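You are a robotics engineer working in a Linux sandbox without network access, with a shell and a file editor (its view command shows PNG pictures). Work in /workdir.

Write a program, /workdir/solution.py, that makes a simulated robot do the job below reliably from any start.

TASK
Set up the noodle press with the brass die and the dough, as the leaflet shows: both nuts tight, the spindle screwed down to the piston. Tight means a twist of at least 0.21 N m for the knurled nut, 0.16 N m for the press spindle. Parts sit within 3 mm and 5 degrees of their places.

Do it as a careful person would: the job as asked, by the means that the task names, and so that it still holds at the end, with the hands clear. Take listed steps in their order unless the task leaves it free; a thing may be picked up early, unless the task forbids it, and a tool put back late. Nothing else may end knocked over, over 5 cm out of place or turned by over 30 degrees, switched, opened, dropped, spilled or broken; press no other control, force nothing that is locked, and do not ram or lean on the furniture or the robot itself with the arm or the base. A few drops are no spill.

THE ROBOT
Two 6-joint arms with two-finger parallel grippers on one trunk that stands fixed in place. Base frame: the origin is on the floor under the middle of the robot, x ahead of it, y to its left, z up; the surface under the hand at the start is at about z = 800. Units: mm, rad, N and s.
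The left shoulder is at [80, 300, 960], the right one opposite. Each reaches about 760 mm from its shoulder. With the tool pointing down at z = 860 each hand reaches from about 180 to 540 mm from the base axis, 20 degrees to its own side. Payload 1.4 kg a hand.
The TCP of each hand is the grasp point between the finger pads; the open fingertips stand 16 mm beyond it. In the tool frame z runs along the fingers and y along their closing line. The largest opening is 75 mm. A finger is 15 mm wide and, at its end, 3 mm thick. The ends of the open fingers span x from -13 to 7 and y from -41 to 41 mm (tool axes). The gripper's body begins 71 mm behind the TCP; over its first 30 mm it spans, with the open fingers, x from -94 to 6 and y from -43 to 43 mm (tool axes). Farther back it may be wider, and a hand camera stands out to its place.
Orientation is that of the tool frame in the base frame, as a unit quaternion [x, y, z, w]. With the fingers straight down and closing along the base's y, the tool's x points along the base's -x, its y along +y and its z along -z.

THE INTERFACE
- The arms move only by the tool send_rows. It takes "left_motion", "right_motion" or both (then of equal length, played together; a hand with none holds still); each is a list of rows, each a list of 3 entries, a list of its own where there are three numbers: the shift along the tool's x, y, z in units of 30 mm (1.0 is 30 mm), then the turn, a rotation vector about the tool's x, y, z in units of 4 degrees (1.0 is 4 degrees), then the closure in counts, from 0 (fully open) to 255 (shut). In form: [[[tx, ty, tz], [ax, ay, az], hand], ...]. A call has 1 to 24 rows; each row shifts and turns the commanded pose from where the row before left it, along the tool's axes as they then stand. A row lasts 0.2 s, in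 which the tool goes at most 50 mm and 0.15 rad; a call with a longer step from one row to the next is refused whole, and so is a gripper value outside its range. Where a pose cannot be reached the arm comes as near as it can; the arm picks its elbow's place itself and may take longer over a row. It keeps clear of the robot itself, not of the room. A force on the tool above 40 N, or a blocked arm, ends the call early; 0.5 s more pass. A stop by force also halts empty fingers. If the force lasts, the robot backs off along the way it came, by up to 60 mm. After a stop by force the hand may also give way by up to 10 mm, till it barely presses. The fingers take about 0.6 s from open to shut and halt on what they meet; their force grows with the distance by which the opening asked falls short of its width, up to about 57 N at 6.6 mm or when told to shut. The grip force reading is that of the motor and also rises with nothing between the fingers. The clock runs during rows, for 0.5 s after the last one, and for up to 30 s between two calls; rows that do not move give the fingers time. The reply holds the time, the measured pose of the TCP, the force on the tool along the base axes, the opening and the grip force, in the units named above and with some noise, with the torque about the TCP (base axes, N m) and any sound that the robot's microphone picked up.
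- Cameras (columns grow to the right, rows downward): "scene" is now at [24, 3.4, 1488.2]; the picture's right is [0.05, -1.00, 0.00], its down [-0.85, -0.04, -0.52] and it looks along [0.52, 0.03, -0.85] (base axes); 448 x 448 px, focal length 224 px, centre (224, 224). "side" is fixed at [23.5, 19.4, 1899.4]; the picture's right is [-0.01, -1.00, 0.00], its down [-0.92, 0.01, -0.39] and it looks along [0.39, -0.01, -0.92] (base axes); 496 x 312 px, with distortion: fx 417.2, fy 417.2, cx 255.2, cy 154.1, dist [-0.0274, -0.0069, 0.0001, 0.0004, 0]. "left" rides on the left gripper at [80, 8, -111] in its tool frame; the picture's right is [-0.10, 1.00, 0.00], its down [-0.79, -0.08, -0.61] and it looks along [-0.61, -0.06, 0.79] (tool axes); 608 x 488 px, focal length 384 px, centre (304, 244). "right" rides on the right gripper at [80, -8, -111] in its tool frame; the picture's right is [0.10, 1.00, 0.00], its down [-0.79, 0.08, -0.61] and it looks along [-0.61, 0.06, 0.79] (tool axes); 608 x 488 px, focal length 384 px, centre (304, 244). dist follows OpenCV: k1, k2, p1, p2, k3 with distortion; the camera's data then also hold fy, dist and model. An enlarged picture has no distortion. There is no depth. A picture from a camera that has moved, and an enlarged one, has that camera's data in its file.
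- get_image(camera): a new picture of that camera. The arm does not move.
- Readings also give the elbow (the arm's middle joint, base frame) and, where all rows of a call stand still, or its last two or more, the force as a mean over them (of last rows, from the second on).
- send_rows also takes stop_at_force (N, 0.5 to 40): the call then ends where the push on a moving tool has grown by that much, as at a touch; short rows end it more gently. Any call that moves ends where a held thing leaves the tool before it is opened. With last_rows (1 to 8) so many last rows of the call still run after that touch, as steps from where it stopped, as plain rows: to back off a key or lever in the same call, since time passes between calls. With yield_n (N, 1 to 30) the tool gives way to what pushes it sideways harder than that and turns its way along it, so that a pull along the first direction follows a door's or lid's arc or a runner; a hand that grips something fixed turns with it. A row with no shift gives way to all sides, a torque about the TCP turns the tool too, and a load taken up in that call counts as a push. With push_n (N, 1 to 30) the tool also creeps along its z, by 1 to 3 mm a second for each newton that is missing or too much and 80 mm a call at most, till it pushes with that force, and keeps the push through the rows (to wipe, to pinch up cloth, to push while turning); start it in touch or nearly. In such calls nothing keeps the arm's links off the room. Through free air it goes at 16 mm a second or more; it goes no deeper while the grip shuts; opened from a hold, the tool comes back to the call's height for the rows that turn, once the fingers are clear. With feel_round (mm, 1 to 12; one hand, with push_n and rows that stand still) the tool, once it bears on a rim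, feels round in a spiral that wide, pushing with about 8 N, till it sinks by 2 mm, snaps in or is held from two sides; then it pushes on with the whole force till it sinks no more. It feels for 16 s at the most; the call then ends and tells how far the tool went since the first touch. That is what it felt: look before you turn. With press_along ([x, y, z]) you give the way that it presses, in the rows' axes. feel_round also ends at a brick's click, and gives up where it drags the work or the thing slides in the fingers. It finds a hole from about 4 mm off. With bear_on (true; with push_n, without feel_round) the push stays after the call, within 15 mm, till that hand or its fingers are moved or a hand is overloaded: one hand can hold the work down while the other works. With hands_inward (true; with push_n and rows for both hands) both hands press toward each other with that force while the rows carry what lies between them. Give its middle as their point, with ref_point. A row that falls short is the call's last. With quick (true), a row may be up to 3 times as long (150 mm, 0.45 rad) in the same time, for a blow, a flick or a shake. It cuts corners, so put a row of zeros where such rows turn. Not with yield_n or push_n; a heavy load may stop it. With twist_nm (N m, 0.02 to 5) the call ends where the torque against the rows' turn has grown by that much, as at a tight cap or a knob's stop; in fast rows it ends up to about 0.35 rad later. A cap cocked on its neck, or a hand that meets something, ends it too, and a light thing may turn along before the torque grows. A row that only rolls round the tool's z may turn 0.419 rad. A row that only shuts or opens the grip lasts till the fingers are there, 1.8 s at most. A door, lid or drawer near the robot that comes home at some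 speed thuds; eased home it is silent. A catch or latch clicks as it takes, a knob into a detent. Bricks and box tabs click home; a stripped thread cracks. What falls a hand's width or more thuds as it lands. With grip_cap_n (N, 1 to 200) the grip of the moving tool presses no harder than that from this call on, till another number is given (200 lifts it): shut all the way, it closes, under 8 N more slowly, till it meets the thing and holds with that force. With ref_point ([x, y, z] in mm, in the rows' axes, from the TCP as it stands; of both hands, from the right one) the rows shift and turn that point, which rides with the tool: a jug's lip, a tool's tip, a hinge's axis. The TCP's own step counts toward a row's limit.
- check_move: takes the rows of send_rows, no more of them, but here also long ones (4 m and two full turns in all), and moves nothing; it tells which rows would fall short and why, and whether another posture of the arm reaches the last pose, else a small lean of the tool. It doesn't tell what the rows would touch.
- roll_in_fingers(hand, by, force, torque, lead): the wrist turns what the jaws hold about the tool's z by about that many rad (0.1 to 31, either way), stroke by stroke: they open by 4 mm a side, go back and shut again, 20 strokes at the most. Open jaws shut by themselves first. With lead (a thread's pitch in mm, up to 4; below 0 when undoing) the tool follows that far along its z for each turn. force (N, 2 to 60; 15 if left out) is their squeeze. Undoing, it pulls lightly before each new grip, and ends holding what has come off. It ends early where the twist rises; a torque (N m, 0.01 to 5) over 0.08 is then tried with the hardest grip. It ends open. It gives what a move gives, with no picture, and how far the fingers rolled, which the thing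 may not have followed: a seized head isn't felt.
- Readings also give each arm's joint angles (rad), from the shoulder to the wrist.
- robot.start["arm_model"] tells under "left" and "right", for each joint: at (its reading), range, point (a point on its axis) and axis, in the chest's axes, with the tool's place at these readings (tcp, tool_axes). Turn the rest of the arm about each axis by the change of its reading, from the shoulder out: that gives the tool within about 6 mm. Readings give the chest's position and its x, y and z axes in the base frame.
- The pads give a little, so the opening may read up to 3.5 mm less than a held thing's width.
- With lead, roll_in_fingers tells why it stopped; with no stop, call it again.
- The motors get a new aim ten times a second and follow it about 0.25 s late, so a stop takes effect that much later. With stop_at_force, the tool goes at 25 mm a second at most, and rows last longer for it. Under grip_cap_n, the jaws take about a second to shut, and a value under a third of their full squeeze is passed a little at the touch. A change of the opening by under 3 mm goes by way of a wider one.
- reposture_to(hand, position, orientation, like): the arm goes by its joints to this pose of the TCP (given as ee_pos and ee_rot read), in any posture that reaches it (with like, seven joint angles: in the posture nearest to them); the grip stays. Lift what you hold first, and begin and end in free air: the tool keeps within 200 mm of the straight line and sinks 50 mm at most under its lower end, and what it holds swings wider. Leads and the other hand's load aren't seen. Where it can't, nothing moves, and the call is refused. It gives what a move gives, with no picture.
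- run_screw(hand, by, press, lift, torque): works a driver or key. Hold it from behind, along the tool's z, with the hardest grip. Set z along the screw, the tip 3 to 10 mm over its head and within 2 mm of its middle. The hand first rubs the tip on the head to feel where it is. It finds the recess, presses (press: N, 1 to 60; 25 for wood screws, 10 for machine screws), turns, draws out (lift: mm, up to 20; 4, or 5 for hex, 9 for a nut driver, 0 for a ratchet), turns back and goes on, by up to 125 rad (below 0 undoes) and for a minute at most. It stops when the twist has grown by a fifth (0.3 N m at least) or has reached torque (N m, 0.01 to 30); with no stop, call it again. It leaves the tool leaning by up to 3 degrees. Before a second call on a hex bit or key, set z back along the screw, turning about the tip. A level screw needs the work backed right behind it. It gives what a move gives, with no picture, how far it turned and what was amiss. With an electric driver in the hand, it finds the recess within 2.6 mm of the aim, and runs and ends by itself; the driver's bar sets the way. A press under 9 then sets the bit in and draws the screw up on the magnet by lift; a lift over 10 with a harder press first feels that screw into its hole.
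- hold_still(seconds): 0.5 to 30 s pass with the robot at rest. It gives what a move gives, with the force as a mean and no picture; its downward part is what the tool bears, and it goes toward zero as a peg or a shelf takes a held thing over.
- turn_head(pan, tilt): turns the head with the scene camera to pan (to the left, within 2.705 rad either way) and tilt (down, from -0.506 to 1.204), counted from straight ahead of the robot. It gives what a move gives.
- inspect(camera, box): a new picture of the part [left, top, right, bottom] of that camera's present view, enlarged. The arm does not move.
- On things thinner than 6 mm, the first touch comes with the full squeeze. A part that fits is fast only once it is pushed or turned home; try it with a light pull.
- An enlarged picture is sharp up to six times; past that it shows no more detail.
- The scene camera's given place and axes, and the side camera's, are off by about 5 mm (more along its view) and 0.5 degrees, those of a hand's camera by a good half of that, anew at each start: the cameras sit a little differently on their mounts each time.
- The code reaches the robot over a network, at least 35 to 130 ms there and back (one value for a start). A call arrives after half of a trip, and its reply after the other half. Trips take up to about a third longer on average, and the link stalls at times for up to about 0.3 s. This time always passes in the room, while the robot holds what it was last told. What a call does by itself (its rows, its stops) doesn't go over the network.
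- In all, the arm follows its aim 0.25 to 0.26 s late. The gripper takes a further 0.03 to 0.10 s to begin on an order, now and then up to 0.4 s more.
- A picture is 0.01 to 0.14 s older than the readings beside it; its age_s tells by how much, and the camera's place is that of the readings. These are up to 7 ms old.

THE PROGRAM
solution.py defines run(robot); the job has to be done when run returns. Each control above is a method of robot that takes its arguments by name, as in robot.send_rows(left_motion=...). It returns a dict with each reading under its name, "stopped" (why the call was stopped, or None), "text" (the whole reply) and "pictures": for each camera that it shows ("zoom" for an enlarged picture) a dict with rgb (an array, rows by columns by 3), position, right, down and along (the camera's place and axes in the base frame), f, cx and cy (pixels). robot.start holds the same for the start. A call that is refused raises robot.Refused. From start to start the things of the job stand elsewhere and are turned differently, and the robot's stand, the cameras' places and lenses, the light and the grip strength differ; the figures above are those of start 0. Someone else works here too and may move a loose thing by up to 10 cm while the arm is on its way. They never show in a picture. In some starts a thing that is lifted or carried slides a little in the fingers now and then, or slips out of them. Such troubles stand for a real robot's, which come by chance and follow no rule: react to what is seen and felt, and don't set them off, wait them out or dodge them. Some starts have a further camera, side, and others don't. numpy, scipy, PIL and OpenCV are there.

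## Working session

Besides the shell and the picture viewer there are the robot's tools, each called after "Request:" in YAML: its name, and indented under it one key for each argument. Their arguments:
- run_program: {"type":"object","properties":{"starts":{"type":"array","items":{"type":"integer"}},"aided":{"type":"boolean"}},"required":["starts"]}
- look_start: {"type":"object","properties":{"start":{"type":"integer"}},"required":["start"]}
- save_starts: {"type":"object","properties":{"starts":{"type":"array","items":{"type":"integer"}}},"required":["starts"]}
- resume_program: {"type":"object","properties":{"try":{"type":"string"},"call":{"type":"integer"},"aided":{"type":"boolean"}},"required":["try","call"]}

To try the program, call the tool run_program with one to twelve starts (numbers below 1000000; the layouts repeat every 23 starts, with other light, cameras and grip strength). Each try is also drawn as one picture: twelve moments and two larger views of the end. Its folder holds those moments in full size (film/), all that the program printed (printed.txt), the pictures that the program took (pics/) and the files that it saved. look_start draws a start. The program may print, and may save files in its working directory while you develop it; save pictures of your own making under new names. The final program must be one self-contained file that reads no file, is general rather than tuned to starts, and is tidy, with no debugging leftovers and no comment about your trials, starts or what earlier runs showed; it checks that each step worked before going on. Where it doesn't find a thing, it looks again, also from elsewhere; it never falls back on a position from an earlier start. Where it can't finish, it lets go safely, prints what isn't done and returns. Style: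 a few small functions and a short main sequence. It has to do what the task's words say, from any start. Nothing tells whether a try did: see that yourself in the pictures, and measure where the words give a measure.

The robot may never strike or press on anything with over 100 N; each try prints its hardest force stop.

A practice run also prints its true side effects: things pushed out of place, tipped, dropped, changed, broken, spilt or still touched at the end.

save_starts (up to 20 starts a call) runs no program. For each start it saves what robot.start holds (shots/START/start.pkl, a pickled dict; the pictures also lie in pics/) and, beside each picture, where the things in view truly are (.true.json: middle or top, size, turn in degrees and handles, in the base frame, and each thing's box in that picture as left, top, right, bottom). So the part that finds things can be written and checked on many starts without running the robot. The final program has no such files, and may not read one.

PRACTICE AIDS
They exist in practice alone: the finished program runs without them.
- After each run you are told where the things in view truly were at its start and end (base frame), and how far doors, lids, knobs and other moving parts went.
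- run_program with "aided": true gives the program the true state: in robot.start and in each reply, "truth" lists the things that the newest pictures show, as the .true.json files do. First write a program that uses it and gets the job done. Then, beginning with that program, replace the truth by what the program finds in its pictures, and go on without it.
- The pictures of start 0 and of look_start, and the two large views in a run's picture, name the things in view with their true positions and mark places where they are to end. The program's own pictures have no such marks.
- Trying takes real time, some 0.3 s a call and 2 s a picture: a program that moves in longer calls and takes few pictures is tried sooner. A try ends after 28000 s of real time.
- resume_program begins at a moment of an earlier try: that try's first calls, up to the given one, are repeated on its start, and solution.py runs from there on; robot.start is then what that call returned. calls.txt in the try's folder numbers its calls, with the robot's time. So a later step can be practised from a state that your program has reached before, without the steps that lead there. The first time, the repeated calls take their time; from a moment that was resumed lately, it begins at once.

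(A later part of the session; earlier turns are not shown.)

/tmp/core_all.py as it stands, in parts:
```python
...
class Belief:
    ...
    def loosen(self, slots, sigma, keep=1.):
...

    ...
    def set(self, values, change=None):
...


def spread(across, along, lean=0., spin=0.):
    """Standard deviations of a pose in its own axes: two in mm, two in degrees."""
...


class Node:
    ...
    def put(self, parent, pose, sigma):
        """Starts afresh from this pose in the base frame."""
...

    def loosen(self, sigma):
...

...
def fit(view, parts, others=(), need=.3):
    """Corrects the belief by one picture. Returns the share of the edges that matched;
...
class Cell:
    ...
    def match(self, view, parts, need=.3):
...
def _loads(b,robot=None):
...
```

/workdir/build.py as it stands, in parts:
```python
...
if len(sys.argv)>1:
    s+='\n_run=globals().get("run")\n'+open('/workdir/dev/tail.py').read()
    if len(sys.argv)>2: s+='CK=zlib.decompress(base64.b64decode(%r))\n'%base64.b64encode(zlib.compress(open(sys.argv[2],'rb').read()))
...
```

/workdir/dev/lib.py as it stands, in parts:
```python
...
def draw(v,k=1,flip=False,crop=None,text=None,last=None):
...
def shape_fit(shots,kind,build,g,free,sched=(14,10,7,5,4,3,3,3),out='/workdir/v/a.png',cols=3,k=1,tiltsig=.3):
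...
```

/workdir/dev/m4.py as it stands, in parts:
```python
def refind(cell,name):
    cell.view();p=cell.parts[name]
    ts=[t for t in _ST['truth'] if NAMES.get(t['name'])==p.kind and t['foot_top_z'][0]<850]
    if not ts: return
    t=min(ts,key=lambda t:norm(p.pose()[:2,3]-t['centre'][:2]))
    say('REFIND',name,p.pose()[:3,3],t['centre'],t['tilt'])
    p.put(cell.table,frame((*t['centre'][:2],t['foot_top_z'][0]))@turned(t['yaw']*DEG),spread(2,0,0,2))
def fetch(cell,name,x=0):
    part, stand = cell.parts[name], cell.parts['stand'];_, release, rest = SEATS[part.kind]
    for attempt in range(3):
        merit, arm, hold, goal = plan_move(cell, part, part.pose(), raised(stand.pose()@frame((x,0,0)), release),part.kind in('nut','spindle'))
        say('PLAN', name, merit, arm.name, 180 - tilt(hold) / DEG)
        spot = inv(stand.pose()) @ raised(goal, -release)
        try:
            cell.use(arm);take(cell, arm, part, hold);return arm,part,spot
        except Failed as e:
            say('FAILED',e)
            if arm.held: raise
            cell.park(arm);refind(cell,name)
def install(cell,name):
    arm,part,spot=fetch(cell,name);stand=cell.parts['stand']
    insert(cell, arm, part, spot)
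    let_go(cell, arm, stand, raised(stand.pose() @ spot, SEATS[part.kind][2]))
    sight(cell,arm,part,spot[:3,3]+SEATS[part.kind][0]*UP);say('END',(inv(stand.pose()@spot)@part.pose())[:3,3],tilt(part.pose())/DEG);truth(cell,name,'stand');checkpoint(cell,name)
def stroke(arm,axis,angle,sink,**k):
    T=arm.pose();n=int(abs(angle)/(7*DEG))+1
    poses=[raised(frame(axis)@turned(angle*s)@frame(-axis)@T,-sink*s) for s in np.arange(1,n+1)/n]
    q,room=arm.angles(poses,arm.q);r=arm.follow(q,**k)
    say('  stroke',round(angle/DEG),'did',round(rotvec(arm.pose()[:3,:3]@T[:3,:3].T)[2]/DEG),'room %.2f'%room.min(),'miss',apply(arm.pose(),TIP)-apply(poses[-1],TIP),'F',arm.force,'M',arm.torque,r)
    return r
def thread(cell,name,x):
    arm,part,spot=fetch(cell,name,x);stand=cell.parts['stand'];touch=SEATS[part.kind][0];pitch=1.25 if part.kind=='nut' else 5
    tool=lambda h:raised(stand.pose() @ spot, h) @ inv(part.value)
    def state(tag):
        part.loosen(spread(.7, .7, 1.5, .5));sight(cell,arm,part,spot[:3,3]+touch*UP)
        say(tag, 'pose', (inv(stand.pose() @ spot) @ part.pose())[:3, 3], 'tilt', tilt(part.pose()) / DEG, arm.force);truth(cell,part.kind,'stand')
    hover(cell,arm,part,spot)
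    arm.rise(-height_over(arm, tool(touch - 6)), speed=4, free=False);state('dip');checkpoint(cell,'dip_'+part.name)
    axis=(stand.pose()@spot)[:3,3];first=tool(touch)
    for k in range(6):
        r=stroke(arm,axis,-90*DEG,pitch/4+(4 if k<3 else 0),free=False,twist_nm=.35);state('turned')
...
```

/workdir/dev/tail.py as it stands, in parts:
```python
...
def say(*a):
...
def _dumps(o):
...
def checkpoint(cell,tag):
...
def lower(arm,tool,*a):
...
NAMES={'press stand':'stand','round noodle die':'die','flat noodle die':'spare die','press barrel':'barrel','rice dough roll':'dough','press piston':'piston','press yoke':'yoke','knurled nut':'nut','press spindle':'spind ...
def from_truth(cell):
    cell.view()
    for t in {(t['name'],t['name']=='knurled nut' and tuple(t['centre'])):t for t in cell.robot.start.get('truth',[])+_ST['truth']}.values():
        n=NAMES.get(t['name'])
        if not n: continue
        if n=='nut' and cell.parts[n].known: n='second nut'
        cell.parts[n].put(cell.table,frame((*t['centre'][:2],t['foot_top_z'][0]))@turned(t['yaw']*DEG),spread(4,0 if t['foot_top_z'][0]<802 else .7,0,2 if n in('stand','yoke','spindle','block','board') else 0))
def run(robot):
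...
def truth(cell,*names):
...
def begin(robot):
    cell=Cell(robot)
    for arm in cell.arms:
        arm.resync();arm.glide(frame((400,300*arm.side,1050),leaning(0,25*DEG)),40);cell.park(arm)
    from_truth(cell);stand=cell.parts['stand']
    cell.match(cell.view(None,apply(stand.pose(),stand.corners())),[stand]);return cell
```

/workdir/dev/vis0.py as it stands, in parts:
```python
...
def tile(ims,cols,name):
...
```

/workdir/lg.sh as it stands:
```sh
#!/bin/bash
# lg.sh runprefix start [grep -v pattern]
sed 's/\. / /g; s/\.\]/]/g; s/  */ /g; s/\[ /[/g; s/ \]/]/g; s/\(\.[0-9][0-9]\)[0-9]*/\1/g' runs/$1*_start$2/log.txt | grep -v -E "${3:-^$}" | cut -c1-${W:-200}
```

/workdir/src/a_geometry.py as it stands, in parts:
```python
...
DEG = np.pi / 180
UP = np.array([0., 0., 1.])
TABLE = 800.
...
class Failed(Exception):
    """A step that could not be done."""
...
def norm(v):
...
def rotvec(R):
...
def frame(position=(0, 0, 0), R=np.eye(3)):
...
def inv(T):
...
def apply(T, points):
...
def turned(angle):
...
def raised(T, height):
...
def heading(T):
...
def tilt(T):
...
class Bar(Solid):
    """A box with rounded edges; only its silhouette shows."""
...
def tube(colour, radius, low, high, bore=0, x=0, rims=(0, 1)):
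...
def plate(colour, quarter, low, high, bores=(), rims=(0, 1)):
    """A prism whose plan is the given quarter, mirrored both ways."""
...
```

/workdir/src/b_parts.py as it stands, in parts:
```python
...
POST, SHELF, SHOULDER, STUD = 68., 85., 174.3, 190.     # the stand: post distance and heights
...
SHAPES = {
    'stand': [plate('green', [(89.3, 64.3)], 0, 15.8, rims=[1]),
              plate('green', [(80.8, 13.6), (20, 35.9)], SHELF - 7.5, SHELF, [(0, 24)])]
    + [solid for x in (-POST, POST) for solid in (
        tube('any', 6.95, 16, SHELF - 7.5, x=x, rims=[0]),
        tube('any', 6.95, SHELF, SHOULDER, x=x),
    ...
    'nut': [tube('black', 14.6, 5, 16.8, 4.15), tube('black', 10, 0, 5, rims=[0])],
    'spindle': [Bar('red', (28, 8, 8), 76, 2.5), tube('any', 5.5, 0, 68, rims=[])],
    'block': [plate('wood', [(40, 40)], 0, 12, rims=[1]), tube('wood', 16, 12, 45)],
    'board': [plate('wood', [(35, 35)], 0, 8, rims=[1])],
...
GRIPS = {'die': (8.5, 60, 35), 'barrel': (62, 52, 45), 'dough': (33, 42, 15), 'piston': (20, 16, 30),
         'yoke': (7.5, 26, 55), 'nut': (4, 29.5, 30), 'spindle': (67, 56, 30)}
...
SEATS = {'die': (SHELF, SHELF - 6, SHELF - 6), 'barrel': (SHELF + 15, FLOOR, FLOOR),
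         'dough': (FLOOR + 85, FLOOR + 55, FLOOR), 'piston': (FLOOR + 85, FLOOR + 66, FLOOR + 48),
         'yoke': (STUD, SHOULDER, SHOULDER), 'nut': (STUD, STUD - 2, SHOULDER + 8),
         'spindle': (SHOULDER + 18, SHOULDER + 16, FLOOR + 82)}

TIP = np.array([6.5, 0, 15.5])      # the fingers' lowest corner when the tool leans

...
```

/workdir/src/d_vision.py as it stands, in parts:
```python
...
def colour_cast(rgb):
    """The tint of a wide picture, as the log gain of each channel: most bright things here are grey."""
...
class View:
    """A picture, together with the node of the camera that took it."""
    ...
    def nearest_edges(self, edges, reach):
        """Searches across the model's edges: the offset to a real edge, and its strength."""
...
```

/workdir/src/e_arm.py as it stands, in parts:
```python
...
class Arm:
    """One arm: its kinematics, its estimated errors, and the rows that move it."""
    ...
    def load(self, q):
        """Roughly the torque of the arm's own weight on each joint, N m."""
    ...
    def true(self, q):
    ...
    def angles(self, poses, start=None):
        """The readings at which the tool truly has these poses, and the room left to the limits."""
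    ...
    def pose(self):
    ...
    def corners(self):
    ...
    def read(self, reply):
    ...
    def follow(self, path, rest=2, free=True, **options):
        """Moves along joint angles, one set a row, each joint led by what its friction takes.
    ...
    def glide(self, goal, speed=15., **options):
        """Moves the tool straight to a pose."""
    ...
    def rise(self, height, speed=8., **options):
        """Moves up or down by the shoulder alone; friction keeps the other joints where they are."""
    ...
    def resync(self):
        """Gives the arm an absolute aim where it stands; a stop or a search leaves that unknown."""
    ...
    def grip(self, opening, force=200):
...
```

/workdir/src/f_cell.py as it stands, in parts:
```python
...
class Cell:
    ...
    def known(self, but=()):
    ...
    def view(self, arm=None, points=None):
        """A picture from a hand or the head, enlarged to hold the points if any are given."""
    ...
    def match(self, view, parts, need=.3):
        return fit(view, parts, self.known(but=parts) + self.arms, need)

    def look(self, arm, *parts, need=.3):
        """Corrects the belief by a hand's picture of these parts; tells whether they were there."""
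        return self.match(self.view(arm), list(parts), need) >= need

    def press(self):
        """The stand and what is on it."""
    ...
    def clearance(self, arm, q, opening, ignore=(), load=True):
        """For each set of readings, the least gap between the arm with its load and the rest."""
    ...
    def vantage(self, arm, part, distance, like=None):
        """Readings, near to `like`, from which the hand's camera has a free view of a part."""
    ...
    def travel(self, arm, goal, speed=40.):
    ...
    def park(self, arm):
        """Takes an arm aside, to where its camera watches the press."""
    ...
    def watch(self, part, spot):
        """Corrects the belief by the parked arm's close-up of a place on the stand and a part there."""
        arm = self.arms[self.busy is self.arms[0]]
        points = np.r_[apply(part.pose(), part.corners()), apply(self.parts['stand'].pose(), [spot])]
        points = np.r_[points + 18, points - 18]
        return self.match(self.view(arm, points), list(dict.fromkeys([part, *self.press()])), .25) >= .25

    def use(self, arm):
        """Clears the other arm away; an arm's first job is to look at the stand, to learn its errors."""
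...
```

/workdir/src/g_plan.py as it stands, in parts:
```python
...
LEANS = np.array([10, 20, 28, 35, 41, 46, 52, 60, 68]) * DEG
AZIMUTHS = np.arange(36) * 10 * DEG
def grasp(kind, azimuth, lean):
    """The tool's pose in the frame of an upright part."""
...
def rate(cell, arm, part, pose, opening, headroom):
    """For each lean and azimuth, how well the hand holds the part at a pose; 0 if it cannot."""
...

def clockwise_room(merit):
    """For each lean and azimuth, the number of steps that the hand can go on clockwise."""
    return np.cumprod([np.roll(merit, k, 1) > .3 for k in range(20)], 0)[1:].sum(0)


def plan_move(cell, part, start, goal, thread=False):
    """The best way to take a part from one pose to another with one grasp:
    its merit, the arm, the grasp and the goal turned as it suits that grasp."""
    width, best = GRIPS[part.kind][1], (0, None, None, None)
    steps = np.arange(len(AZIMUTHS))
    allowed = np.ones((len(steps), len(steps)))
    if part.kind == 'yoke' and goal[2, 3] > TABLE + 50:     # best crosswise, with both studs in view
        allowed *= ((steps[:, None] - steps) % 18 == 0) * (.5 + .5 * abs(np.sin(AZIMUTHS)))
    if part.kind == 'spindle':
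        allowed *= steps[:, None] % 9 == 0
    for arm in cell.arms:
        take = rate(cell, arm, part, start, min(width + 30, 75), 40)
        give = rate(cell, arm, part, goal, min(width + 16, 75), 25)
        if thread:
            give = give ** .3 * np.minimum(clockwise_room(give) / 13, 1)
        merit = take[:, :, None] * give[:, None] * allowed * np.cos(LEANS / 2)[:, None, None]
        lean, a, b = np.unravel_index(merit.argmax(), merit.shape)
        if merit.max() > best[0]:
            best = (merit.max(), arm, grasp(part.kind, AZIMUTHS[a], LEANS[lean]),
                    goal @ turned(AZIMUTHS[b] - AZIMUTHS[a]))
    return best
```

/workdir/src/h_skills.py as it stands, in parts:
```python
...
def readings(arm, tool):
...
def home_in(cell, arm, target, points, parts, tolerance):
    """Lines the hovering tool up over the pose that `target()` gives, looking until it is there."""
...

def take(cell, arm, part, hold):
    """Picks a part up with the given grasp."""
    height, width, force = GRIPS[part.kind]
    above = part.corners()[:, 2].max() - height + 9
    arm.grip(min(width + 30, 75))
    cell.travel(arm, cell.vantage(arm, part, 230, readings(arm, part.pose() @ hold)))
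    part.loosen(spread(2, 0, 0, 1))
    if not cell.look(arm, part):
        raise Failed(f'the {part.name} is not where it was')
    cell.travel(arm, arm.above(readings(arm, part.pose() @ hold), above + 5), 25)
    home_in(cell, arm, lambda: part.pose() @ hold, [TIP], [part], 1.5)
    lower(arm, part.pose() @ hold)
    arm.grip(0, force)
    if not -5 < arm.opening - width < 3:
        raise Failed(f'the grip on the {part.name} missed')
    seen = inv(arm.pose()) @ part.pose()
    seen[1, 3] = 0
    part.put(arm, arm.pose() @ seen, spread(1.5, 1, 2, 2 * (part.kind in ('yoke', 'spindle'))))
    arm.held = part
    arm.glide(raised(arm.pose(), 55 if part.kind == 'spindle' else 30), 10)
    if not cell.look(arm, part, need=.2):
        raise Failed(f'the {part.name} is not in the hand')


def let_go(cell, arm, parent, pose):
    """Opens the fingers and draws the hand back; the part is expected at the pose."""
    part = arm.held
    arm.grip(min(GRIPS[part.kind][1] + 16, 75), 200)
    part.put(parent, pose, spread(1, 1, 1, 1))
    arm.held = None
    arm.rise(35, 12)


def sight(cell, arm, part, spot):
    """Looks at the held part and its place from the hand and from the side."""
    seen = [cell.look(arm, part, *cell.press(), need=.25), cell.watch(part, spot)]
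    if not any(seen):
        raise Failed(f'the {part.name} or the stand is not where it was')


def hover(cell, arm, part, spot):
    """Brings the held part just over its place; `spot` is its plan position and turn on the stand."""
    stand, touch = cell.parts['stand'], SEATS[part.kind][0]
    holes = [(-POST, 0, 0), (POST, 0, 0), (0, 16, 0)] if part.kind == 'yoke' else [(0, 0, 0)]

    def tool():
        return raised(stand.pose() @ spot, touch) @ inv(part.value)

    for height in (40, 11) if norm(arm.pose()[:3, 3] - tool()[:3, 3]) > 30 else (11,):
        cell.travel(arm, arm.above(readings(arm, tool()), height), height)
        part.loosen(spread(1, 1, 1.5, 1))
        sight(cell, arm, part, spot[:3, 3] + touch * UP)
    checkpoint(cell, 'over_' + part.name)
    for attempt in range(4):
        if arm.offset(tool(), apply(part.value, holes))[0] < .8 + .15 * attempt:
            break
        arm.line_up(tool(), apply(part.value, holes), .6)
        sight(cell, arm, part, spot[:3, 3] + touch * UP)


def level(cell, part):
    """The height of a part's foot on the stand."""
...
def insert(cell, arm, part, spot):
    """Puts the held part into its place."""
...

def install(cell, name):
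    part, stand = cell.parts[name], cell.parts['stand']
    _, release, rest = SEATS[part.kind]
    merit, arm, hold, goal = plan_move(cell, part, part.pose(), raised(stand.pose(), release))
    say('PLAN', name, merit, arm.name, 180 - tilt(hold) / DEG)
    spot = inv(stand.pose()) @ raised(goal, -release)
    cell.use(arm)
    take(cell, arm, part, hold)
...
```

View /workdir/start0/pics/000_scene.png

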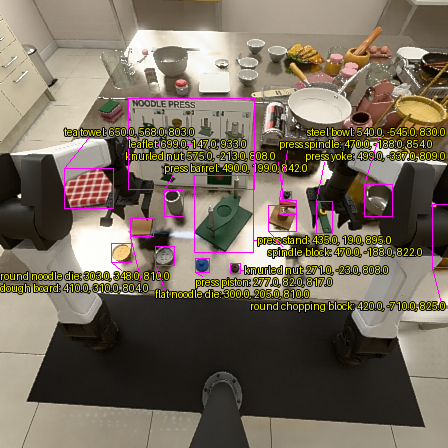

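```bash
cd /workdir; ls runs; ls runs/018*_start18 | head -80; cat dev/c8.py; python3 -c "
import json
for t in json.load(open('shots/18/pics/000_scene.true.json'))['things']: print(t)"
```

```text
002_start1
003_start0
004_start0
005_start0
005_start12
005_start2
006_start2
007_start0
008_start12
008_start2
009_start12
010_start12
010_start2
011_start12
012_start12
013_start12
013_start2
014_start12
014_start16
014_start18
014_start7
015_start18
016_start0
017_start12
017_start16
017_start18
017_start7
018_start12
018_start16
018_start18
018_start7
calls.txt
ck_over_yoke.pkl
ck_yoke.pkl
f000.jpg
f001.jpg
f002.jpg
f003.jpg
f004.jpg
f005.jpg
f006.jpg
f007.jpg
f008.jpg
f009.jpg
f010.jpg
f011.jpg
f012.jpg
f013.jpg
f014.jpg
f015.jpg
f016.jpg
f017.jpg
f018.jpg
f019.jpg
f020.jpg
f021.jpg
f022.jpg
f023.jpg
f024.jpg
f025.jpg
film
film.png
joints.txt
log.txt
pics
printed.txt
s001.pkl
s002.pkl
s003.pkl
s004.pkl
s005.pkl
s006.pkl
s007.pkl
s008.pkl
s009.pkl
s010.pkl
s011.pkl
s012.pkl
s013.pkl
s014.pkl
s015.pkl
s016.pkl
s017.pkl
s018.pkl
s019.pkl
s020.pkl
s021.pkl
s022.pkl
s023.pkl
s024.pkl
s025.pkl
solution.py
from lib import *
for s in range(20):
    st=pickle.load(open(f'../shots/{s}/start.pkl','rb'));print(s,*[colour_cast(st['pictures'][c]['rgb'])[[0,2]] for c in('scene','left','right')],end=' | ' if s%2==0 else '\n')
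for run in ('018_start18','018_start7','018_start12'):
    C={}
    for f in sorted(glob.glob(f'/workdir/runs/{run}/s*.pkl')):
        d=pickle.load(open(f,'rb'))
        if d['pic']['f']<400: C.setdefault(d['cam'],[]).append(colour_cast(d['pic']['rgb'])[[0,2]])
    print(run,*[(c,np.mean(v,0),np.std(v,0)) for c,v in C.items()])
ims=[]
for k in (22,23,24,25):
    d=pickle.load(open(f'/workdir/runs/018_start18/s{k:03d}.pkl','rb'));cell=_loads(d['state']);cam=cell.arms[1].camera;cam.cast=colour_cast(d['pic']['rgb'])
    v=View(d['pic'],cam);q=cell.match(v,[cell.parts['spindle']],0);print(q);ims.append(draw(v,2,flip=True,crop=(180,0,450,200)))
tile(ims,2,'/workdir/v/a.png')
{'name': 'press stand', 'centre': [467.0, 61.0, 895.0], 'size': [180.0, 130.0, 190.0], 'yaw': 61.0, 'tilt': 0, 'foot_top_z': [800.0, 990.0], 'box': [178, 164, 224, 214]}
{'name': 'round noodle die', 'centre': [260.0, 8.0, 810.0], 'size': [60.0, 60.0, 21.0], 'yaw': -76.0, 'tilt': 0, 'foot_top_z': [800.0, 821.0], 'box': [209, 229, 223, 243]}
{'name': 'press barrel', 'centre': [512.0, 236.0, 842.0], 'size': [52.0, 52.0, 85.0], 'yaw': 33.0, 'tilt': 0, 'foot_top_z': [800.0, 885.0], 'box': [153, 177, 170, 197]}
{'name': 'rice dough roll', 'centre': [225.0, 131.0, 824.0], 'size': [42.0, 42.0, 48.0], 'yaw': -164.0, 'tilt': 0, 'foot_top_z': [800.0, 848.0], 'box': [180, 239, 192, 252]}
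{'name': 'press piston', 'centre': [311.0, -81.0, 817.0], 'size': [44.0, 44.0, 34.0], 'yaw': -157.0, 'tilt': 0, 'foot_top_z': [800.0, 834.0], 'box': [230, 218, 240, 229]}
{'name': 'press yoke', 'centre': [266.0, -220.0, 809.0], 'size': [162.0, 28.0, 18.0], 'yaw': -59.0, 'tilt': 0, 'foot_top_z': [800.0, 818.0], 'box': [252, 218, 284, 244]}
{'name': 'knurled nut', 'centre': [413.0, -150.0, 808.0], 'size': [30.0, 29.0, 17.0], 'yaw': 96.0, 'tilt': 0, 'foot_top_z': [800.0, 817.0], 'box': [244, 198, 251, 205]}
{'name': 'knurled nut', 'centre': [354.0, -405.0, 808.0], 'size': [30.0, 29.0, 17.0], 'yaw': -25.0, 'tilt': 0, 'foot_top_z': [800.0, 817.0], 'box': [302, 204, 309, 211]}
{'name': 'press spindle', 'centre': [607.0, -200.0, 854.0], 'size': [56.0, 16.0, 84.0], 'yaw': -100.0, 'tilt': 0, 'foot_top_z': [812.0, 896.0], 'box': [247, 154, 260, 164]}
{'name': 'dough board', 'centre': [410.0, 260.0, 804.0], 'size': [70.0, 70.0, 8.0], 'yaw': -86.0, 'tilt': 0, 'foot_top_z': [800.0, 808.0], 'box': [150, 203, 167, 219]}
{'name': 'flat noodle die', 'centre': [300.0, 155.0, 810.0], 'size': [60.0, 60.0, 21.0], 'yaw': -90.0, 'tilt': 0, 'foot_top_z': [800.0, 821.0], 'box': [173, 223, 188, 238]}
{'name': 'spindle block', 'centre': [607.0, -200.0, 822.0], 'size': [80.0, 80.0, 45.0], 'yaw': -115.0, 'tilt': 0, 'foot_top_z': [800.0, 845.0], 'box': [241, 161, 261, 177]}
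{'name': 'steel bowl', 'centre': [540.0, -595.0, 830.0], 'size': [122.0, 119.0, 61.0], 'yaw': 90.0, 'tilt': 0, 'foot_top_z': [800.0, 861.0], 'box': [322, 158, 328, 175]}
{'name': 'tea towel', 'centre': [650.0, 518.0, 803.0], 'corners': [[467.0, 605.0, 801.0], [508.0, 381.0, 802.0], [834.0, 435.0, 801.0], [789.0, 662.0, 801.0]], 'top_z': 816.0, 'box': [85, 163, 133, 205]}
{'name': 'leaflet', 'centre': [717.0, 111.0, 933.0], 'size': [420.0, 193.0, 265.0], 'yaw': -82.0, 'tilt': 0, 'foot_top_z': [800.0, 1065.0], 'box': [122, 91, 233, 180]}
```

```bash
cd /workdir; W=170 ./lg.sh 018 18 | tail -22; cat > dev/c9.py <<'E'
from lib import *
ims=[]
for k in (22,23,24,25):
    d=pickle.load(open(f'/workdir/runs/018_start18/s{k:03d}.pkl','rb'));cell=_loads(d['state']);cam=cell.arms[1].camera;cam.cast=colour_cast(d['pic']['rgb'])
    v=View(d['pic'],cam);sp=cell.parts['spindle'];sp.loosen(spread(2,3,1,2))
    q=cell.match(v,[sp,cell.parts['block']],0);print(q,sp.pose()[:3,3],cell.parts['block'].pose()[:3,3]);ims.append(draw(v,2,flip=True,crop=(150,0,480,260)))
tile(ims,2,'/workdir/v/a.png')
E
cd dev; python3 c9.py
```

```text
 118 #66 grip 75 -> 75.0 0.0 F [1.2 0.9 -1]
 122 #68 fit 22 r f383 spindle q 0.30 z 3.9 [-13.3 -1.7 -4.1]
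 127 #70 fit 23 r f383 spindle q 0.26 z 1.4 [0 0 0]
 127 #70 FAILED the spindle is not where it was
 132 #72 REFIND spindle [603.46 -208.25 812.83] [607.0, -200.0, 854.0] 0
 132 #72 PLAN spindle 0.66 right 59.99
 134 #73 grip 75 -> 75.0 0.0 F [0.8 0.4 1.7]
 138 #75 fit 24 r f383 spindle q 0.31 z 3.0 [-9.9 -0.5 -3.1]
 142 #77 fit 25 r f383 spindle q 0.24 z 3.0 [0 0 0]
 142 #77 FAILED the spindle is not where it was
 148 #79 REFIND spindle [603.73 -206.4 812.58] [607.0, -200.0, 854.0] 0
 148 #79 Traceback (most recent call last):
 File "solution.py", line 1203, in run
 try: dev(Spy(robot))
 ~~~^^^^^^^^^^^^
 File "solution.py", line 1283, in dev
 if x>460: thread(cell,'spindle',0)
 ~~~~~~^^^^^^^^^^^^^^^^^^
 File "solution.py", line 1255, in thread
 arm,part,spot=fetch(cell,name,x);stand=cell.parts['stand'];touch=SEATS[part.kind][0];pitch=1.25 if part.kind=='nut' else 5
 ^^^^^^^^^^^^^
TypeError: cannot unpack non-iterable NoneType object
0.35138774686066954 [ 602.57 -205.67  813.59] [ 598.62 -207.95  801.63]
0.3112358798646107 [ 601.92 -209.19  814.11] [ 606.02 -205.84  801.32]
0.3287484623013715 [ 602.4  -204.43  813.43] [ 596.34 -206.01  802.31]
0.3846184854497518 [ 601.5  -208.29  815.03] [ 605.35 -200.21  801.92]
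```

View /workdir/v/a.png

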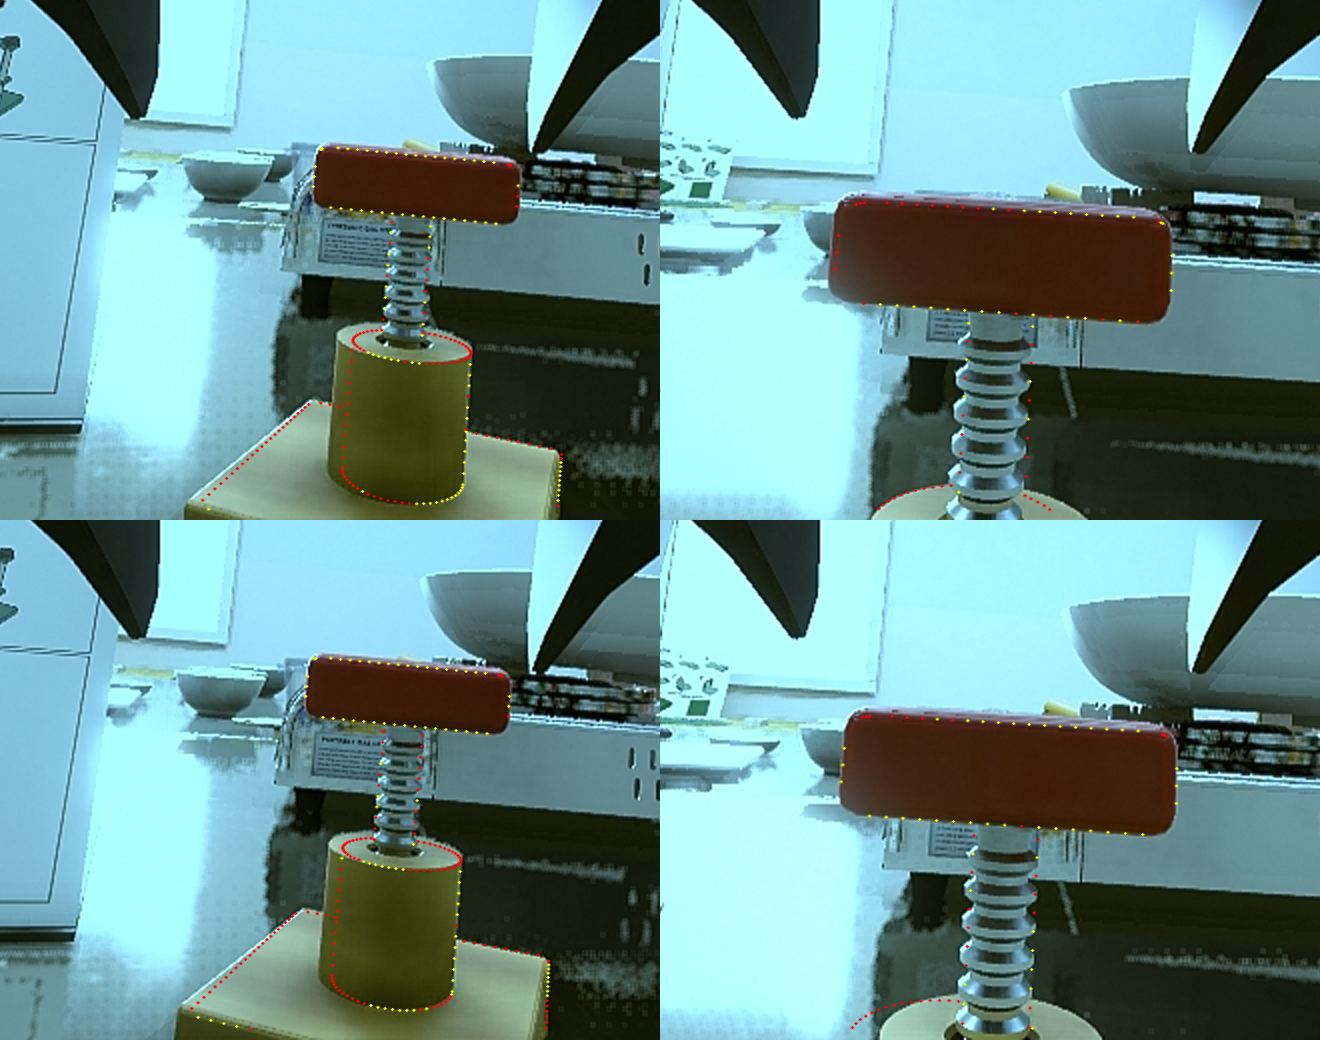

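```bash
cd /workdir; cat > dev/c9.py <<'E'
from lib import *
def get(k):
    d=pickle.load(open(f'/workdir/runs/018_start18/s{k:03d}.pkl','rb'));cell=_loads(d['state']);cam=cell.arms[1].camera;cam.cast=colour_cast(d['pic']['rgb'])
    return cell,View(d['pic'],cam)
SHAPES['block']=[plate('wood', [(40, 40)], 0, 12, rims=[1]), tube('wood', 18, 12, 45,7.5)]
sh=[]
for k in (22,24):
    cell,v=get(k);sp=cell.parts['spindle'];sp.loosen(spread(2,3,1,2));b=cell.parts['block']
    q=cell.match(v,[sp,b],0);print(q,sp.pose()[:3,3],b.pose()[:3,3]);sh.append((cell,v,b))
g,ims=shape_fit(sh,'block',lambda g:[plate('wood', [(g['w'], g['w'])], 0, g['t'], rims=[1]), tube('wood', g['r'], g['t'], 45,g['b'])],dict(w=40,t=12,r=18,b=7.5),['t','r','b'],sched=(5,4,3,3,3),k=2)
sh=[]
for k in (22,23,24,25):
    cell,v=get(k);sp=cell.parts['spindle'];sp.loosen(spread(3,3,1,2));b=cell.parts['block']
    q=cell.match(v,[sp,b],0);print(q,sp.pose()[:3,3],b.pose()[:3,3],tilt(sp.pose())/DEG);sh.append((cell,v,sp))
g,ims2=shape_fit(sh,'spindle',lambda g:[Bar('red', (28, g['w'], g['h']), 76, g['r']), tube('any', g['n'], 63, 68, rims=[])],dict(w=8,h=8,r=2.5,n=5),['h','n'],sched=(5,4,3,3,3),k=2,tiltsig=2)
tile([i[400:976,250:950] for i in ims+ims2[1::2]],2,'/workdir/v/a.png')
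E
cd dev; python3 c9.py
```

```text
0.4389565725390841 [ 602.28 -205.92  812.64] [ 597.3  -205.96  801.75]
0.46868475502988516 [ 602.34 -204.43  813.04] [ 597.56 -204.74  802.25]
block {'w': 40.0, 't': 12.0, 'r': 18.12, 'b': 7.35} [0.7, 0.69]
0.4441319824126196 [ 600.4  -207.21  812.86] [ 597.98 -206.23  801.7 ] 0.8222998449996414
0.30601189736084605 [ 601.88 -208.89  814.13] [ 605.16 -207.88  801.38] 1.242351945269897
0.43984679793391096 [ 601.71 -204.61  813.36] [ 598.64 -205.19  802.16] 1.1908775063922148
0.37133283425912555 [ 600.93 -207.55  814.45] [ 605.17 -207.13  801.96] 0.9778995879311946
spindle {'w': 8.0, 'h': 8.12, 'r': 2.5, 'n': 4.98} [0.88, 0.78, 0.84, 0.74]
```

```bash
cd /workdir; python3 - <<'E'
import re
p='src/b_parts.py';s=open(p).read()
s=s.replace("tube('wood', 16, 12, 45)]","tube('wood', 18, 12, 45, 7.4)]")
s=s.replace("""'spindle': [Bar('red', (28, 8, 8), 76, 2.5), tube('any', 5.5, 0, 68, rims=[])],""","""'spindle': [Bar('red', (28, 8, 8), 76, 2.5), tube('any', 5.3, 0, 68, rims=[])],""")
open(p,'w').write(s)
E
cat > dev/c9.py <<'E'
from lib import *
def get(k):
    d=pickle.load(open(f'/workdir/runs/018_start18/s{k:03d}.pkl','rb'));cell=_loads(d['state']);cam=cell.arms[1].camera;cam.cast=colour_cast(d['pic']['rgb'])
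    return cell,View(d['pic'],cam)
ims=[]
for k in (22,23,24,25):
    cell,v=get(k);sp=cell.parts['spindle'];sp.loosen(spread(3,1,1,2));b=cell.parts['block']
    q=cell.match(v,[sp],0);e,m,z=v.last;off,st=v.nearest_edges(e,4);print(q,z.round(1)[abs(z)>.8],sp.pose()[:3,3],[(c,m[e.colour==c].mean().round(2),st[e.colour==c].mean().round(2),(e.colour==c).sum()) for c in set(e.colour)],v.camera.cast)
    ims+=[draw(v,2,flip=True,crop=(150,0,480,200))]
    if k>23: ims+=[cv2.resize(cv2.cvtColor((v.colours['red'][:200,150:480][::-1,::-1]*255).astype('u1'),8),None,fx=2,fy=2)]
tile(ims,2,'/workdir/v/a.png')
E
cd dev; python3 c9.py
```

```text
0.46767713191669424 [ 1.1 -0.9 -2.5] [ 601.64 -209.46  812.54] [(np.str_('any'), np.float64(0.3), np.float64(0.99), np.int64(22)), (np.str_('red'), np.float64(0.55), np.float64(1.0), np.int64(46))] [-0.37  0.    0.11]
0.31171517054866416 [1.3] [ 602.32 -210.88  812.96] [(np.str_('any'), np.float64(0.29), np.float64(0.84), np.int64(21)), (np.str_('red'), np.float64(0.32), np.float64(0.92), np.int64(46))] [-0.37  0.    0.12]
0.4946235167101037 [-1.   0.9  2.1] [ 601.64 -207.64  812.69] [(np.str_('any'), np.float64(0.4), np.float64(0.98), np.int64(22)), (np.str_('red'), np.float64(0.54), np.float64(1.0), np.int64(46))] [-0.37  0.    0.11]
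0.4409077154782286 [ 0.8 -0.9] [ 599.8  -208.99  813.18] [(np.str_('any'), np.float64(0.27), np.float64(0.86), np.int64(22)), (np.str_('red'), np.float64(0.52), np.float64(0.95), np.int64(46))] [-0.37  0.    0.11]
```

View /workdir/v/a.png

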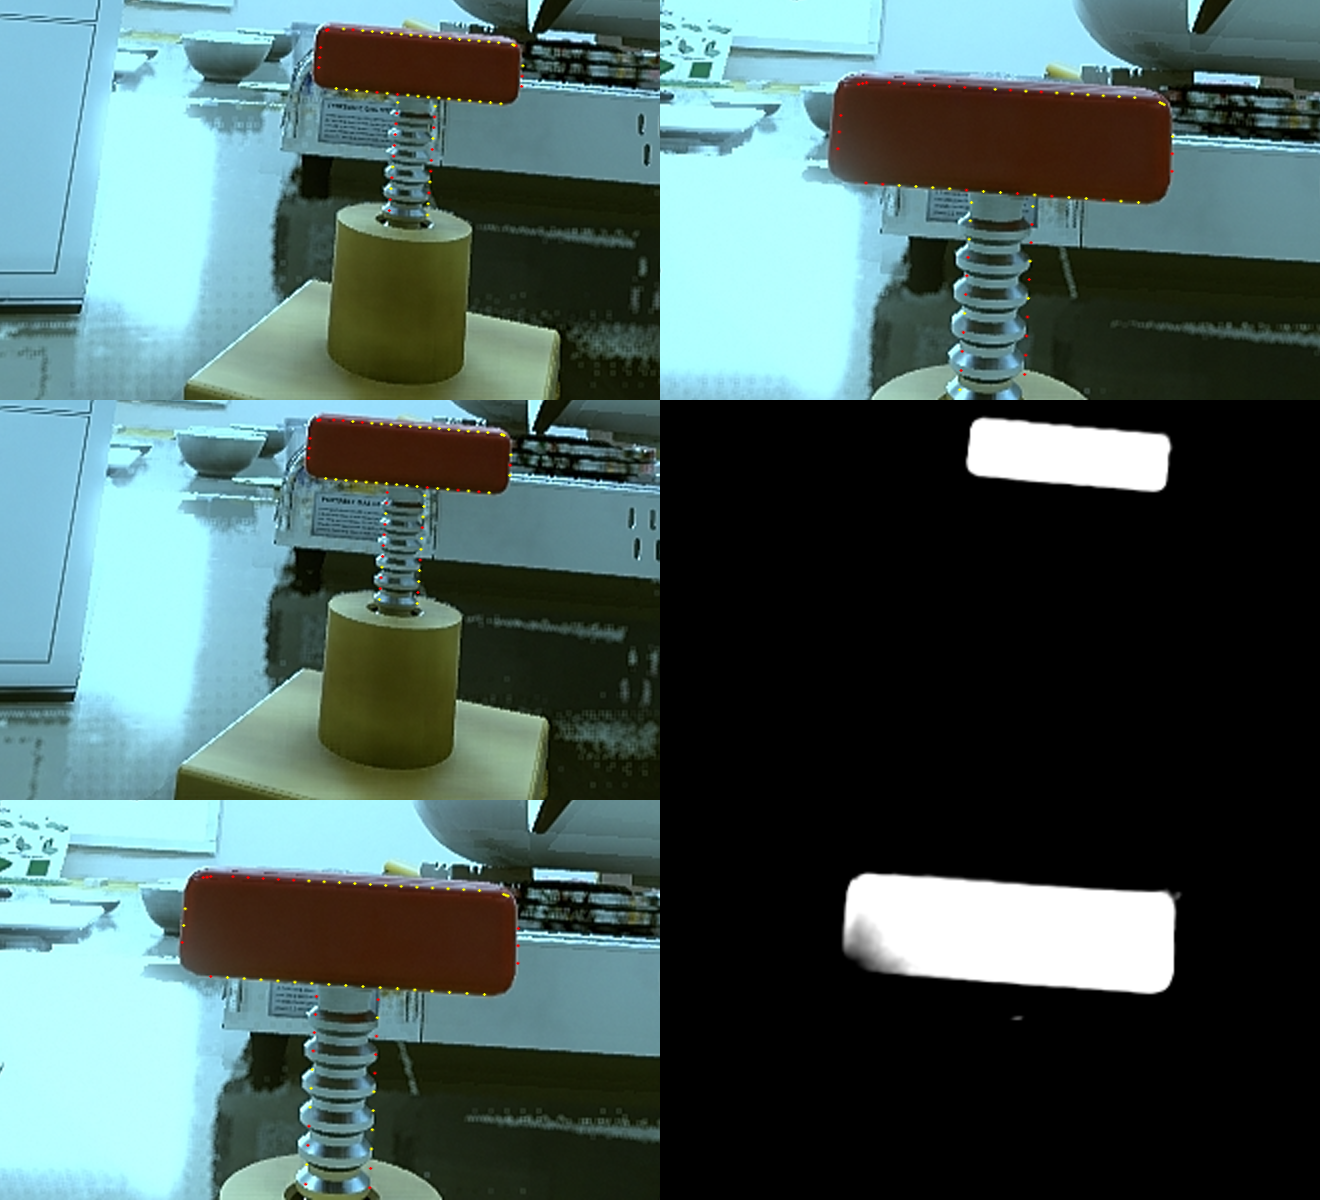

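```bash
cd /workdir; python3 - <<'E'
p='src/g_plan.py';s=open(p).read()
a=s.index('def clockwise_room');b=s.index('def plan_move')
s=s[:a]+'''def stroke_merit(merit, steps):
    """For each lean and azimuth, the least merit in a clockwise stroke of so many steps."""
    return np.min([np.roll(merit, k, 1) for k in range(steps + 1)], 0)


def plan_strokes(cell, part):
    """The best way to turn a part on its thread: the arm, its lean, its first and last azimuth."""
    best = 0, None
    for arm in cell.arms:
        merit = rate(cell, arm, part, frame(part.pose()[:3, 3]), min(GRIPS[part.kind][1] + 19, 75), 25)
        for steps in (9,) if part.kind == 'spindle' else (4, 6, 9, 12):
            score = stroke_merit(merit, steps) * np.cos(LEANS / 2)[:, None] * (steps + (arm is cell.busy))
            lean, first = np.unravel_index(score.argmax(), score.shape)
            if score.max() > best[0]:
                best = score.max(), (arm, LEANS[lean], AZIMUTHS[first], AZIMUTHS[first] - AZIMUTHS[steps])
    if not best[1]:
        raise Failed(f'no hand can turn the {part.name}')
    return best[1]


'''+s[b:]
s=s.replace("def plan_move(cell, part, start, goal, thread=False):","def plan_move(cell, part, start, goal):")
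s=s.replace("""        if thread:
            give = give ** .3 * np.minimum(clockwise_room(give) / 13, 1)
""","""        if part.kind in THREADS and goal[2, 3] > TABLE + 50:
            give = np.max([stroke_merit(give, steps) * (steps / 12) ** .5 for steps in (4, 6, 9, 12)], 0)
""")
open(p,'w').write(s)
p='src/b_parts.py';s=open(p).read()
s=s.replace("TIP = np.array","""THREADS = {'nut': (1.25, .3), 'spindle': (5., .25)}     # the pitch, and the twist to reach in N m

TIP = np.array""")
open(p,'w').write(s)
p='src/h_skills.py';s=open(p).read()
a=s.index('def take(');b=s.index('def let_go')
s=s[:a]+'''def approach(cell, arm, part, hold, parts):
    """Brings the open fingers down round a part, looking at it and at what it stands on."""
    height, width, _ = GRIPS[part.kind]
    above = part.corners()[:, 2].max() - height + 14
    arm.grip(min(width + 30, 75))
    cell.travel(arm, arm.above(readings(arm, part.pose() @ hold), above), 25)
    home_in(cell, arm, lambda: part.pose() @ hold, [TIP], parts, 1.5)
    lower(arm, part.pose() @ hold)


def take(cell, arm, part, hold):
    """Picks a part up with the given grasp."""
    _, width, force = GRIPS[part.kind]
    cell.travel(arm, cell.vantage(arm, part, 230, readings(arm, part.pose() @ hold)))
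    part.loosen(spread(2, 0, 0, 1))
    if not cell.look(arm, part):
        raise Failed(f'the {part.name} is not where it was')
    approach(cell, arm, part, hold, [part])
    arm.grip(0, force)
    if not -5 < arm.opening - width < 3:
        raise Failed(f'the grip on the {part.name} missed')
    seen = inv(arm.pose()) @ part.pose()
    seen[1, 3] = 0
    part.put(arm, arm.pose() @ seen, spread(1.5, 1, 2, 2 * (part.kind in ('yoke', 'spindle'))))
    arm.held = part
    arm.glide(raised(arm.pose(), 55 if part.kind == 'spindle' else 30), 10)
    if not cell.look(arm, part, need=.2):
        raise Failed(f'the {part.name} is not in the hand')


'''+s[b:]
s=s.replace("    checkpoint(cell, 'over_' + part.name)\n","")
s=s[:s.index('def install(')].rstrip()+'\n'
open(p,'w').write(s)
open('src/i_screw.py','w').write('''

# ---------------------------------------------------------------- screwing

def arc(tool, axis, angle, sink, step):
    """The poses of a tool that swings about an upright axis and sinks meanwhile."""
    shares = np.linspace(0, 1, int(abs(angle) / step) + 2)[1:]
    return [frame(axis - sink * s * UP) @ turned(angle * s) @ frame(-axis) @ tool for s in shares]


def swing(arm, tool, axis, angle, sink=0., step=7 * DEG, **options):
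    """Swings the hand along an arc. Returns why it stopped, if it did, and how far it turned."""
    start = arm.pose()
    stopped = arm.follow(arm.angles(arc(tool, axis, angle, sink, step), arm.q)[0], **options)
    return stopped, rotvec(arm.pose()[:3, :3] @ start[:3, :3].T)[2]


def on_thread(cell, part, spot, height, angle):
    """Notes that a part stands on its thread at this height and heading."""
    stand = cell.parts['stand']
    pose = raised(stand.pose() @ spot, height)
    part.put(stand, pose @ turned(angle - heading(pose)), spread(.3, .8, .3, 3 * (part.kind == 'spindle')))


def start_thread(cell, arm, part, spot):
    """Sets the held part on its thread and gives it a first stroke under light pressure."""
    touch, (pitch, twist) = SEATS[part.kind][0], THREADS[part.kind]
    hover(cell, arm, part, spot)
    arm.rise(touch - 8 - level(cell, part), speed=4, free=False)
    probe(cell, arm, part, spot, 'dip')
    axis = (cell.parts['stand'].pose() @ spot)[:3, 3]
    q, room = arm.angles(arc(arm.pose(), axis, -120 * DEG, 0, 10.1 * DEG), arm.q)
    gaps = cell.clearance(arm, q, arm.opening + 16, load=False)
    angle = -10 * DEG * np.cumprod((room > 0) & (gaps > 2)).sum()
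    swing(arm, arm.pose(), axis, angle, 4 - pitch * angle / (2 * np.pi), free=False, twist_nm=twist)
    probe(cell, arm, part, spot, 'first')
    arm.rise(8, speed=4, free=False)
    probe(cell, arm, part, spot, 'pull')
    arm.resync()
    arm.grip(min(GRIPS[part.kind][1] + 19, 75))
    on_thread(cell, part, spot, level(cell, part), heading(part.pose()))
    arm.held = None
    arm.rise(35, 12)
    sight(cell, arm, part, spot[:3, 3] + touch * UP)


def tighten(cell, part, spot):
    """Turns a part down its thread, stroke by stroke, until it is tight."""
    (touch, _, rest), (pitch, twist) = SEATS[part.kind], THREADS[part.kind]
    _, width, force = GRIPS[part.kind]
    arm, lean, first, last = plan_strokes(cell, part)

    def azimuth():
        if part.kind == 'nut':
            return first
        return first + 10 * DEG - (first + 10 * DEG - heading(part.pose())) % (np.pi / 2)

    def tool(angle):
        return frame(part.pose()[:3, 3]) @ grasp(part.kind, angle, lean)

    cell.use(arm)
    approach(cell, arm, part, inv(part.pose()) @ tool(azimuth()), [part, *cell.press()])
    stops = 0
    for stroke in range(45):
        start, near = azimuth(), level(cell, part) < rest + .5 + pitch / 3
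        arm.grip(0, force)
        stopped, angle = swing(arm, tool(start), part.pose()[:3, 3], last - start, pitch * (start - last) / (2 * np.pi),
                               (3 if near else 7) * DEG, free=False, twist_nm=twist)
        arm.grip(min(width + 19, 75))
        on_thread(cell, part, spot, level(cell, part) + pitch * angle / (2 * np.pi), heading(part.pose()) + angle)
        swing(arm, tool(start + angle), part.pose()[:3, 3], azimuth() - start - angle)
        sight(cell, arm, part, spot[:3, 3] + touch * UP)
        report(cell, arm, part, spot, stroke, tool(azimuth()))
        stops += bool(stopped)
        if stops == 3:
            break
    arm.rise(35, 12)
''')
p='dev/tail.py';s=open(p).read()
s=s.replace("spread(4,0 if t['foot_top_z'][0]<802 else .7,0,2","spread(4,0 if t['foot_top_z'][0]<802 else .7,2*(n=='spindle'),2")
s=s.replace("    from_truth(cell);stand","    tiles(cell);from_truth(cell);stand")
s+='''
def tiles(cell):
    out=[]
    for y in (-270,0,270):
        cell.view(None,np.array([(430+a,y+b,800) for a in(-270,270) for b in(-230,230)]));out.append(('scene',_ST['pic'],_ST.get('truth')))
    cell.view();out.append(('scene',_ST['pic'],_ST.get('truth')))
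    for a in cell.arms: cell.view(a);out.append((a.name,_ST['pic'],_ST.get('truth')))
    pickle.dump(dict(state=_dumps(cell),views=out,truth=cell.robot.start.get('truth')),open('tiles.pkl','wb'))
_swing=swing
def swing(arm,tool,axis,angle,sink=0.,*a,**k):
    m0=arm.torque[2];r=_swing(arm,tool,axis,angle,sink,*a,**k)
    if k: say('  swing',round(angle/DEG),'did',round(r[1]/DEG),'F',arm.force,'M',m0,arm.torque,r[0] or '')
    return r
_ps=plan_strokes
def plan_strokes(cell,part):
    r=_ps(cell,part);say('STROKES',r[0].name,np.array(r[1:])/DEG);return r
_resync=Arm.resync
def _rs(self):
    say('  resync F',self.force,'M',self.torque,_ST.get('felt','') if (_ST.get('reply') or {}).get('stopped') else '');_resync(self)
Arm.resync=_rs
'''
open(p,'w').write(s)
open('dev/m6.py','w').write('''def refind(cell,name):
    cell.view();p=cell.parts[name]
    ts=[t for t in _ST['truth'] if NAMES.get(t['name'])==p.kind and t['foot_top_z'][0]<850]
    if not ts: return
    t=min(ts,key=lambda t:norm(p.pose()[:2,3]-t['centre'][:2]))
    say('REFIND',name,p.pose()[:3,3],t['centre'],t['tilt'])
    p.put(cell.table,frame((*t['centre'][:2],t['foot_top_z'][0]))@turned(t['yaw']*DEG),spread(2,0,2*(name=='spindle'),2))
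def fetch(cell,name,x=0):
    part, stand = cell.parts[name], cell.parts['stand'];_, release, rest = SEATS[part.kind]
    for attempt in range(3):
        merit, arm, hold, goal = plan_move(cell, part, part.pose(), raised(stand.pose()@frame((x,0,0)), release))
        say('PLAN', name, merit, arm.name, 180 - tilt(hold) / DEG)
        spot = inv(stand.pose()) @ raised(goal, -release)
        try:
            cell.use(arm);take(cell, arm, part, hold);return arm,part,spot
        except Failed as e:
            say('FAILED',e)
            if arm.held: raise
            cell.park(arm);refind(cell,name)
def install(cell,name):
    arm,part,spot=fetch(cell,name);stand=cell.parts['stand']
    insert(cell, arm, part, spot)
    let_go(cell, arm, stand, raised(stand.pose() @ spot, SEATS[part.kind][2]))
    sight(cell,arm,part,spot[:3,3]+SEATS[part.kind][0]*UP);say('END',(inv(stand.pose()@spot)@part.pose())[:3,3],tilt(part.pose())/DEG);truth(cell,name,'stand');checkpoint(cell,name)
def probe(cell,arm,part,spot,tag):
    a=level(cell,part);F=arm.force
    part.loosen(spread(.7, .7, 1.5, .5));sight(cell,arm,part,spot[:3,3]+SEATS[part.kind][0]*UP)
    say('PROBE',tag,'%.1f'%a,(inv(cell.parts['stand'].pose() @ spot) @ part.pose())[:3, 3], 'tilt %.1f'%(tilt(part.pose()) / DEG), F);truth(cell,part.kind)
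def report(cell,arm,part,spot,k,tool):
    say('STROKE',k,'level %.2f'%level(cell,part),'head %.0f'%(heading(part.pose())/DEG),'miss',apply(arm.pose(),TIP)-apply(tool,TIP))
    if k%4==0 or level(cell,part)<SEATS[part.kind][2]+1: truth(cell,part.kind,'stand')
def thread(cell,name,x):
    arm,part,spot=fetch(cell,name,x);start_thread(cell,arm,part,spot);checkpoint(cell,'on_'+name);tighten(cell,part,spot);checkpoint(cell,name)
def dev(robot):
    cell=begin(robot);stand=cell.parts['stand']
    for n in ('die','barrel','dough','piston','yoke'): install(cell,n)
    a,b=[cell.parts[n].pose()[:3,3] for n in('nut','second nut')]
    x=POST*np.sign((a-b)[1]*stand.pose()[1,0]+1e-9)
    thread(cell,'nut',x);thread(cell,'second nut',-x);_ST['keep']=1;thread(cell,'spindle',0)
    for a in cell.arms: cell.park(a)
''')
E
sed -i 's/^def sight(cell, arm, part, spot):/def sight(cell, arm, part, spot):/; s/cell.look(arm, part, \*cell.press(), need=.25)/cell.look(arm, part, *cell.press(), need=.25)/' src/h_skills.py
python3 - <<'E'
p='/workdir/src/f_cell.py';s=open(p).read()
s=s.replace("return fit(view, parts, self.known(but=parts) + self.arms, need)","return fit(view, list(dict.fromkeys(parts)), self.known(but=parts) + self.arms, need)")
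s=s.replace("self.match(self.view(arm), list(parts), need)","self.match(self.view(arm), parts, need)")
s=s.replace("list(dict.fromkeys([part, *self.press()])), .25)","[part, *self.press()], .25)")
open(p,'w').write(s)
E
python3 build.py dev/m6.py; time python3 dev/sim.py 12 100000 | grep -E "PLAN|STROKES|Error|line|FAILED" | grep -v line_up | head -30
```

```text
   11 #16 PLAN die 0.7138094784655401 left 28.0
   33 #43 PLAN barrel 0.9702957262759965 left 27.999999999999943
   54 #67 PLAN dough 0.9537169507482269 left 35.00000000000003
   76 #91 PLAN piston 0.9558692289563359 left 27.99999999999997
  100 #116 PLAN yoke 0.9249588658423867 left 35.00000000000003
  123 #140 PLAN nut 0.8111819109074976 right 41.00000000000003
  158 #177 STROKES right [ 60.  90. -30.]
  830 #534 PLAN second nut 0.8111819109074976 left 41.00000000000003
  861 #569 STROKES left [ 41.  20. -70.]
 1395 #922 PLAN spindle 0.7179675985244507 right 68.00000000000001
 1425 #956 STROKES right [ 68.  80. -10.]
numpy/_core/fromnumeric.py:3860: RuntimeWarning: Mean of empty slice.
  return _methods._mean(a, axis=axis, dtype=dtype,
numpy/_core/_methods.py:136: RuntimeWarning: invalid value encountered in divide
  ret = um.true_divide(

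real	1m35.734s
user	1m29.319s
sys	0m6.180s
```

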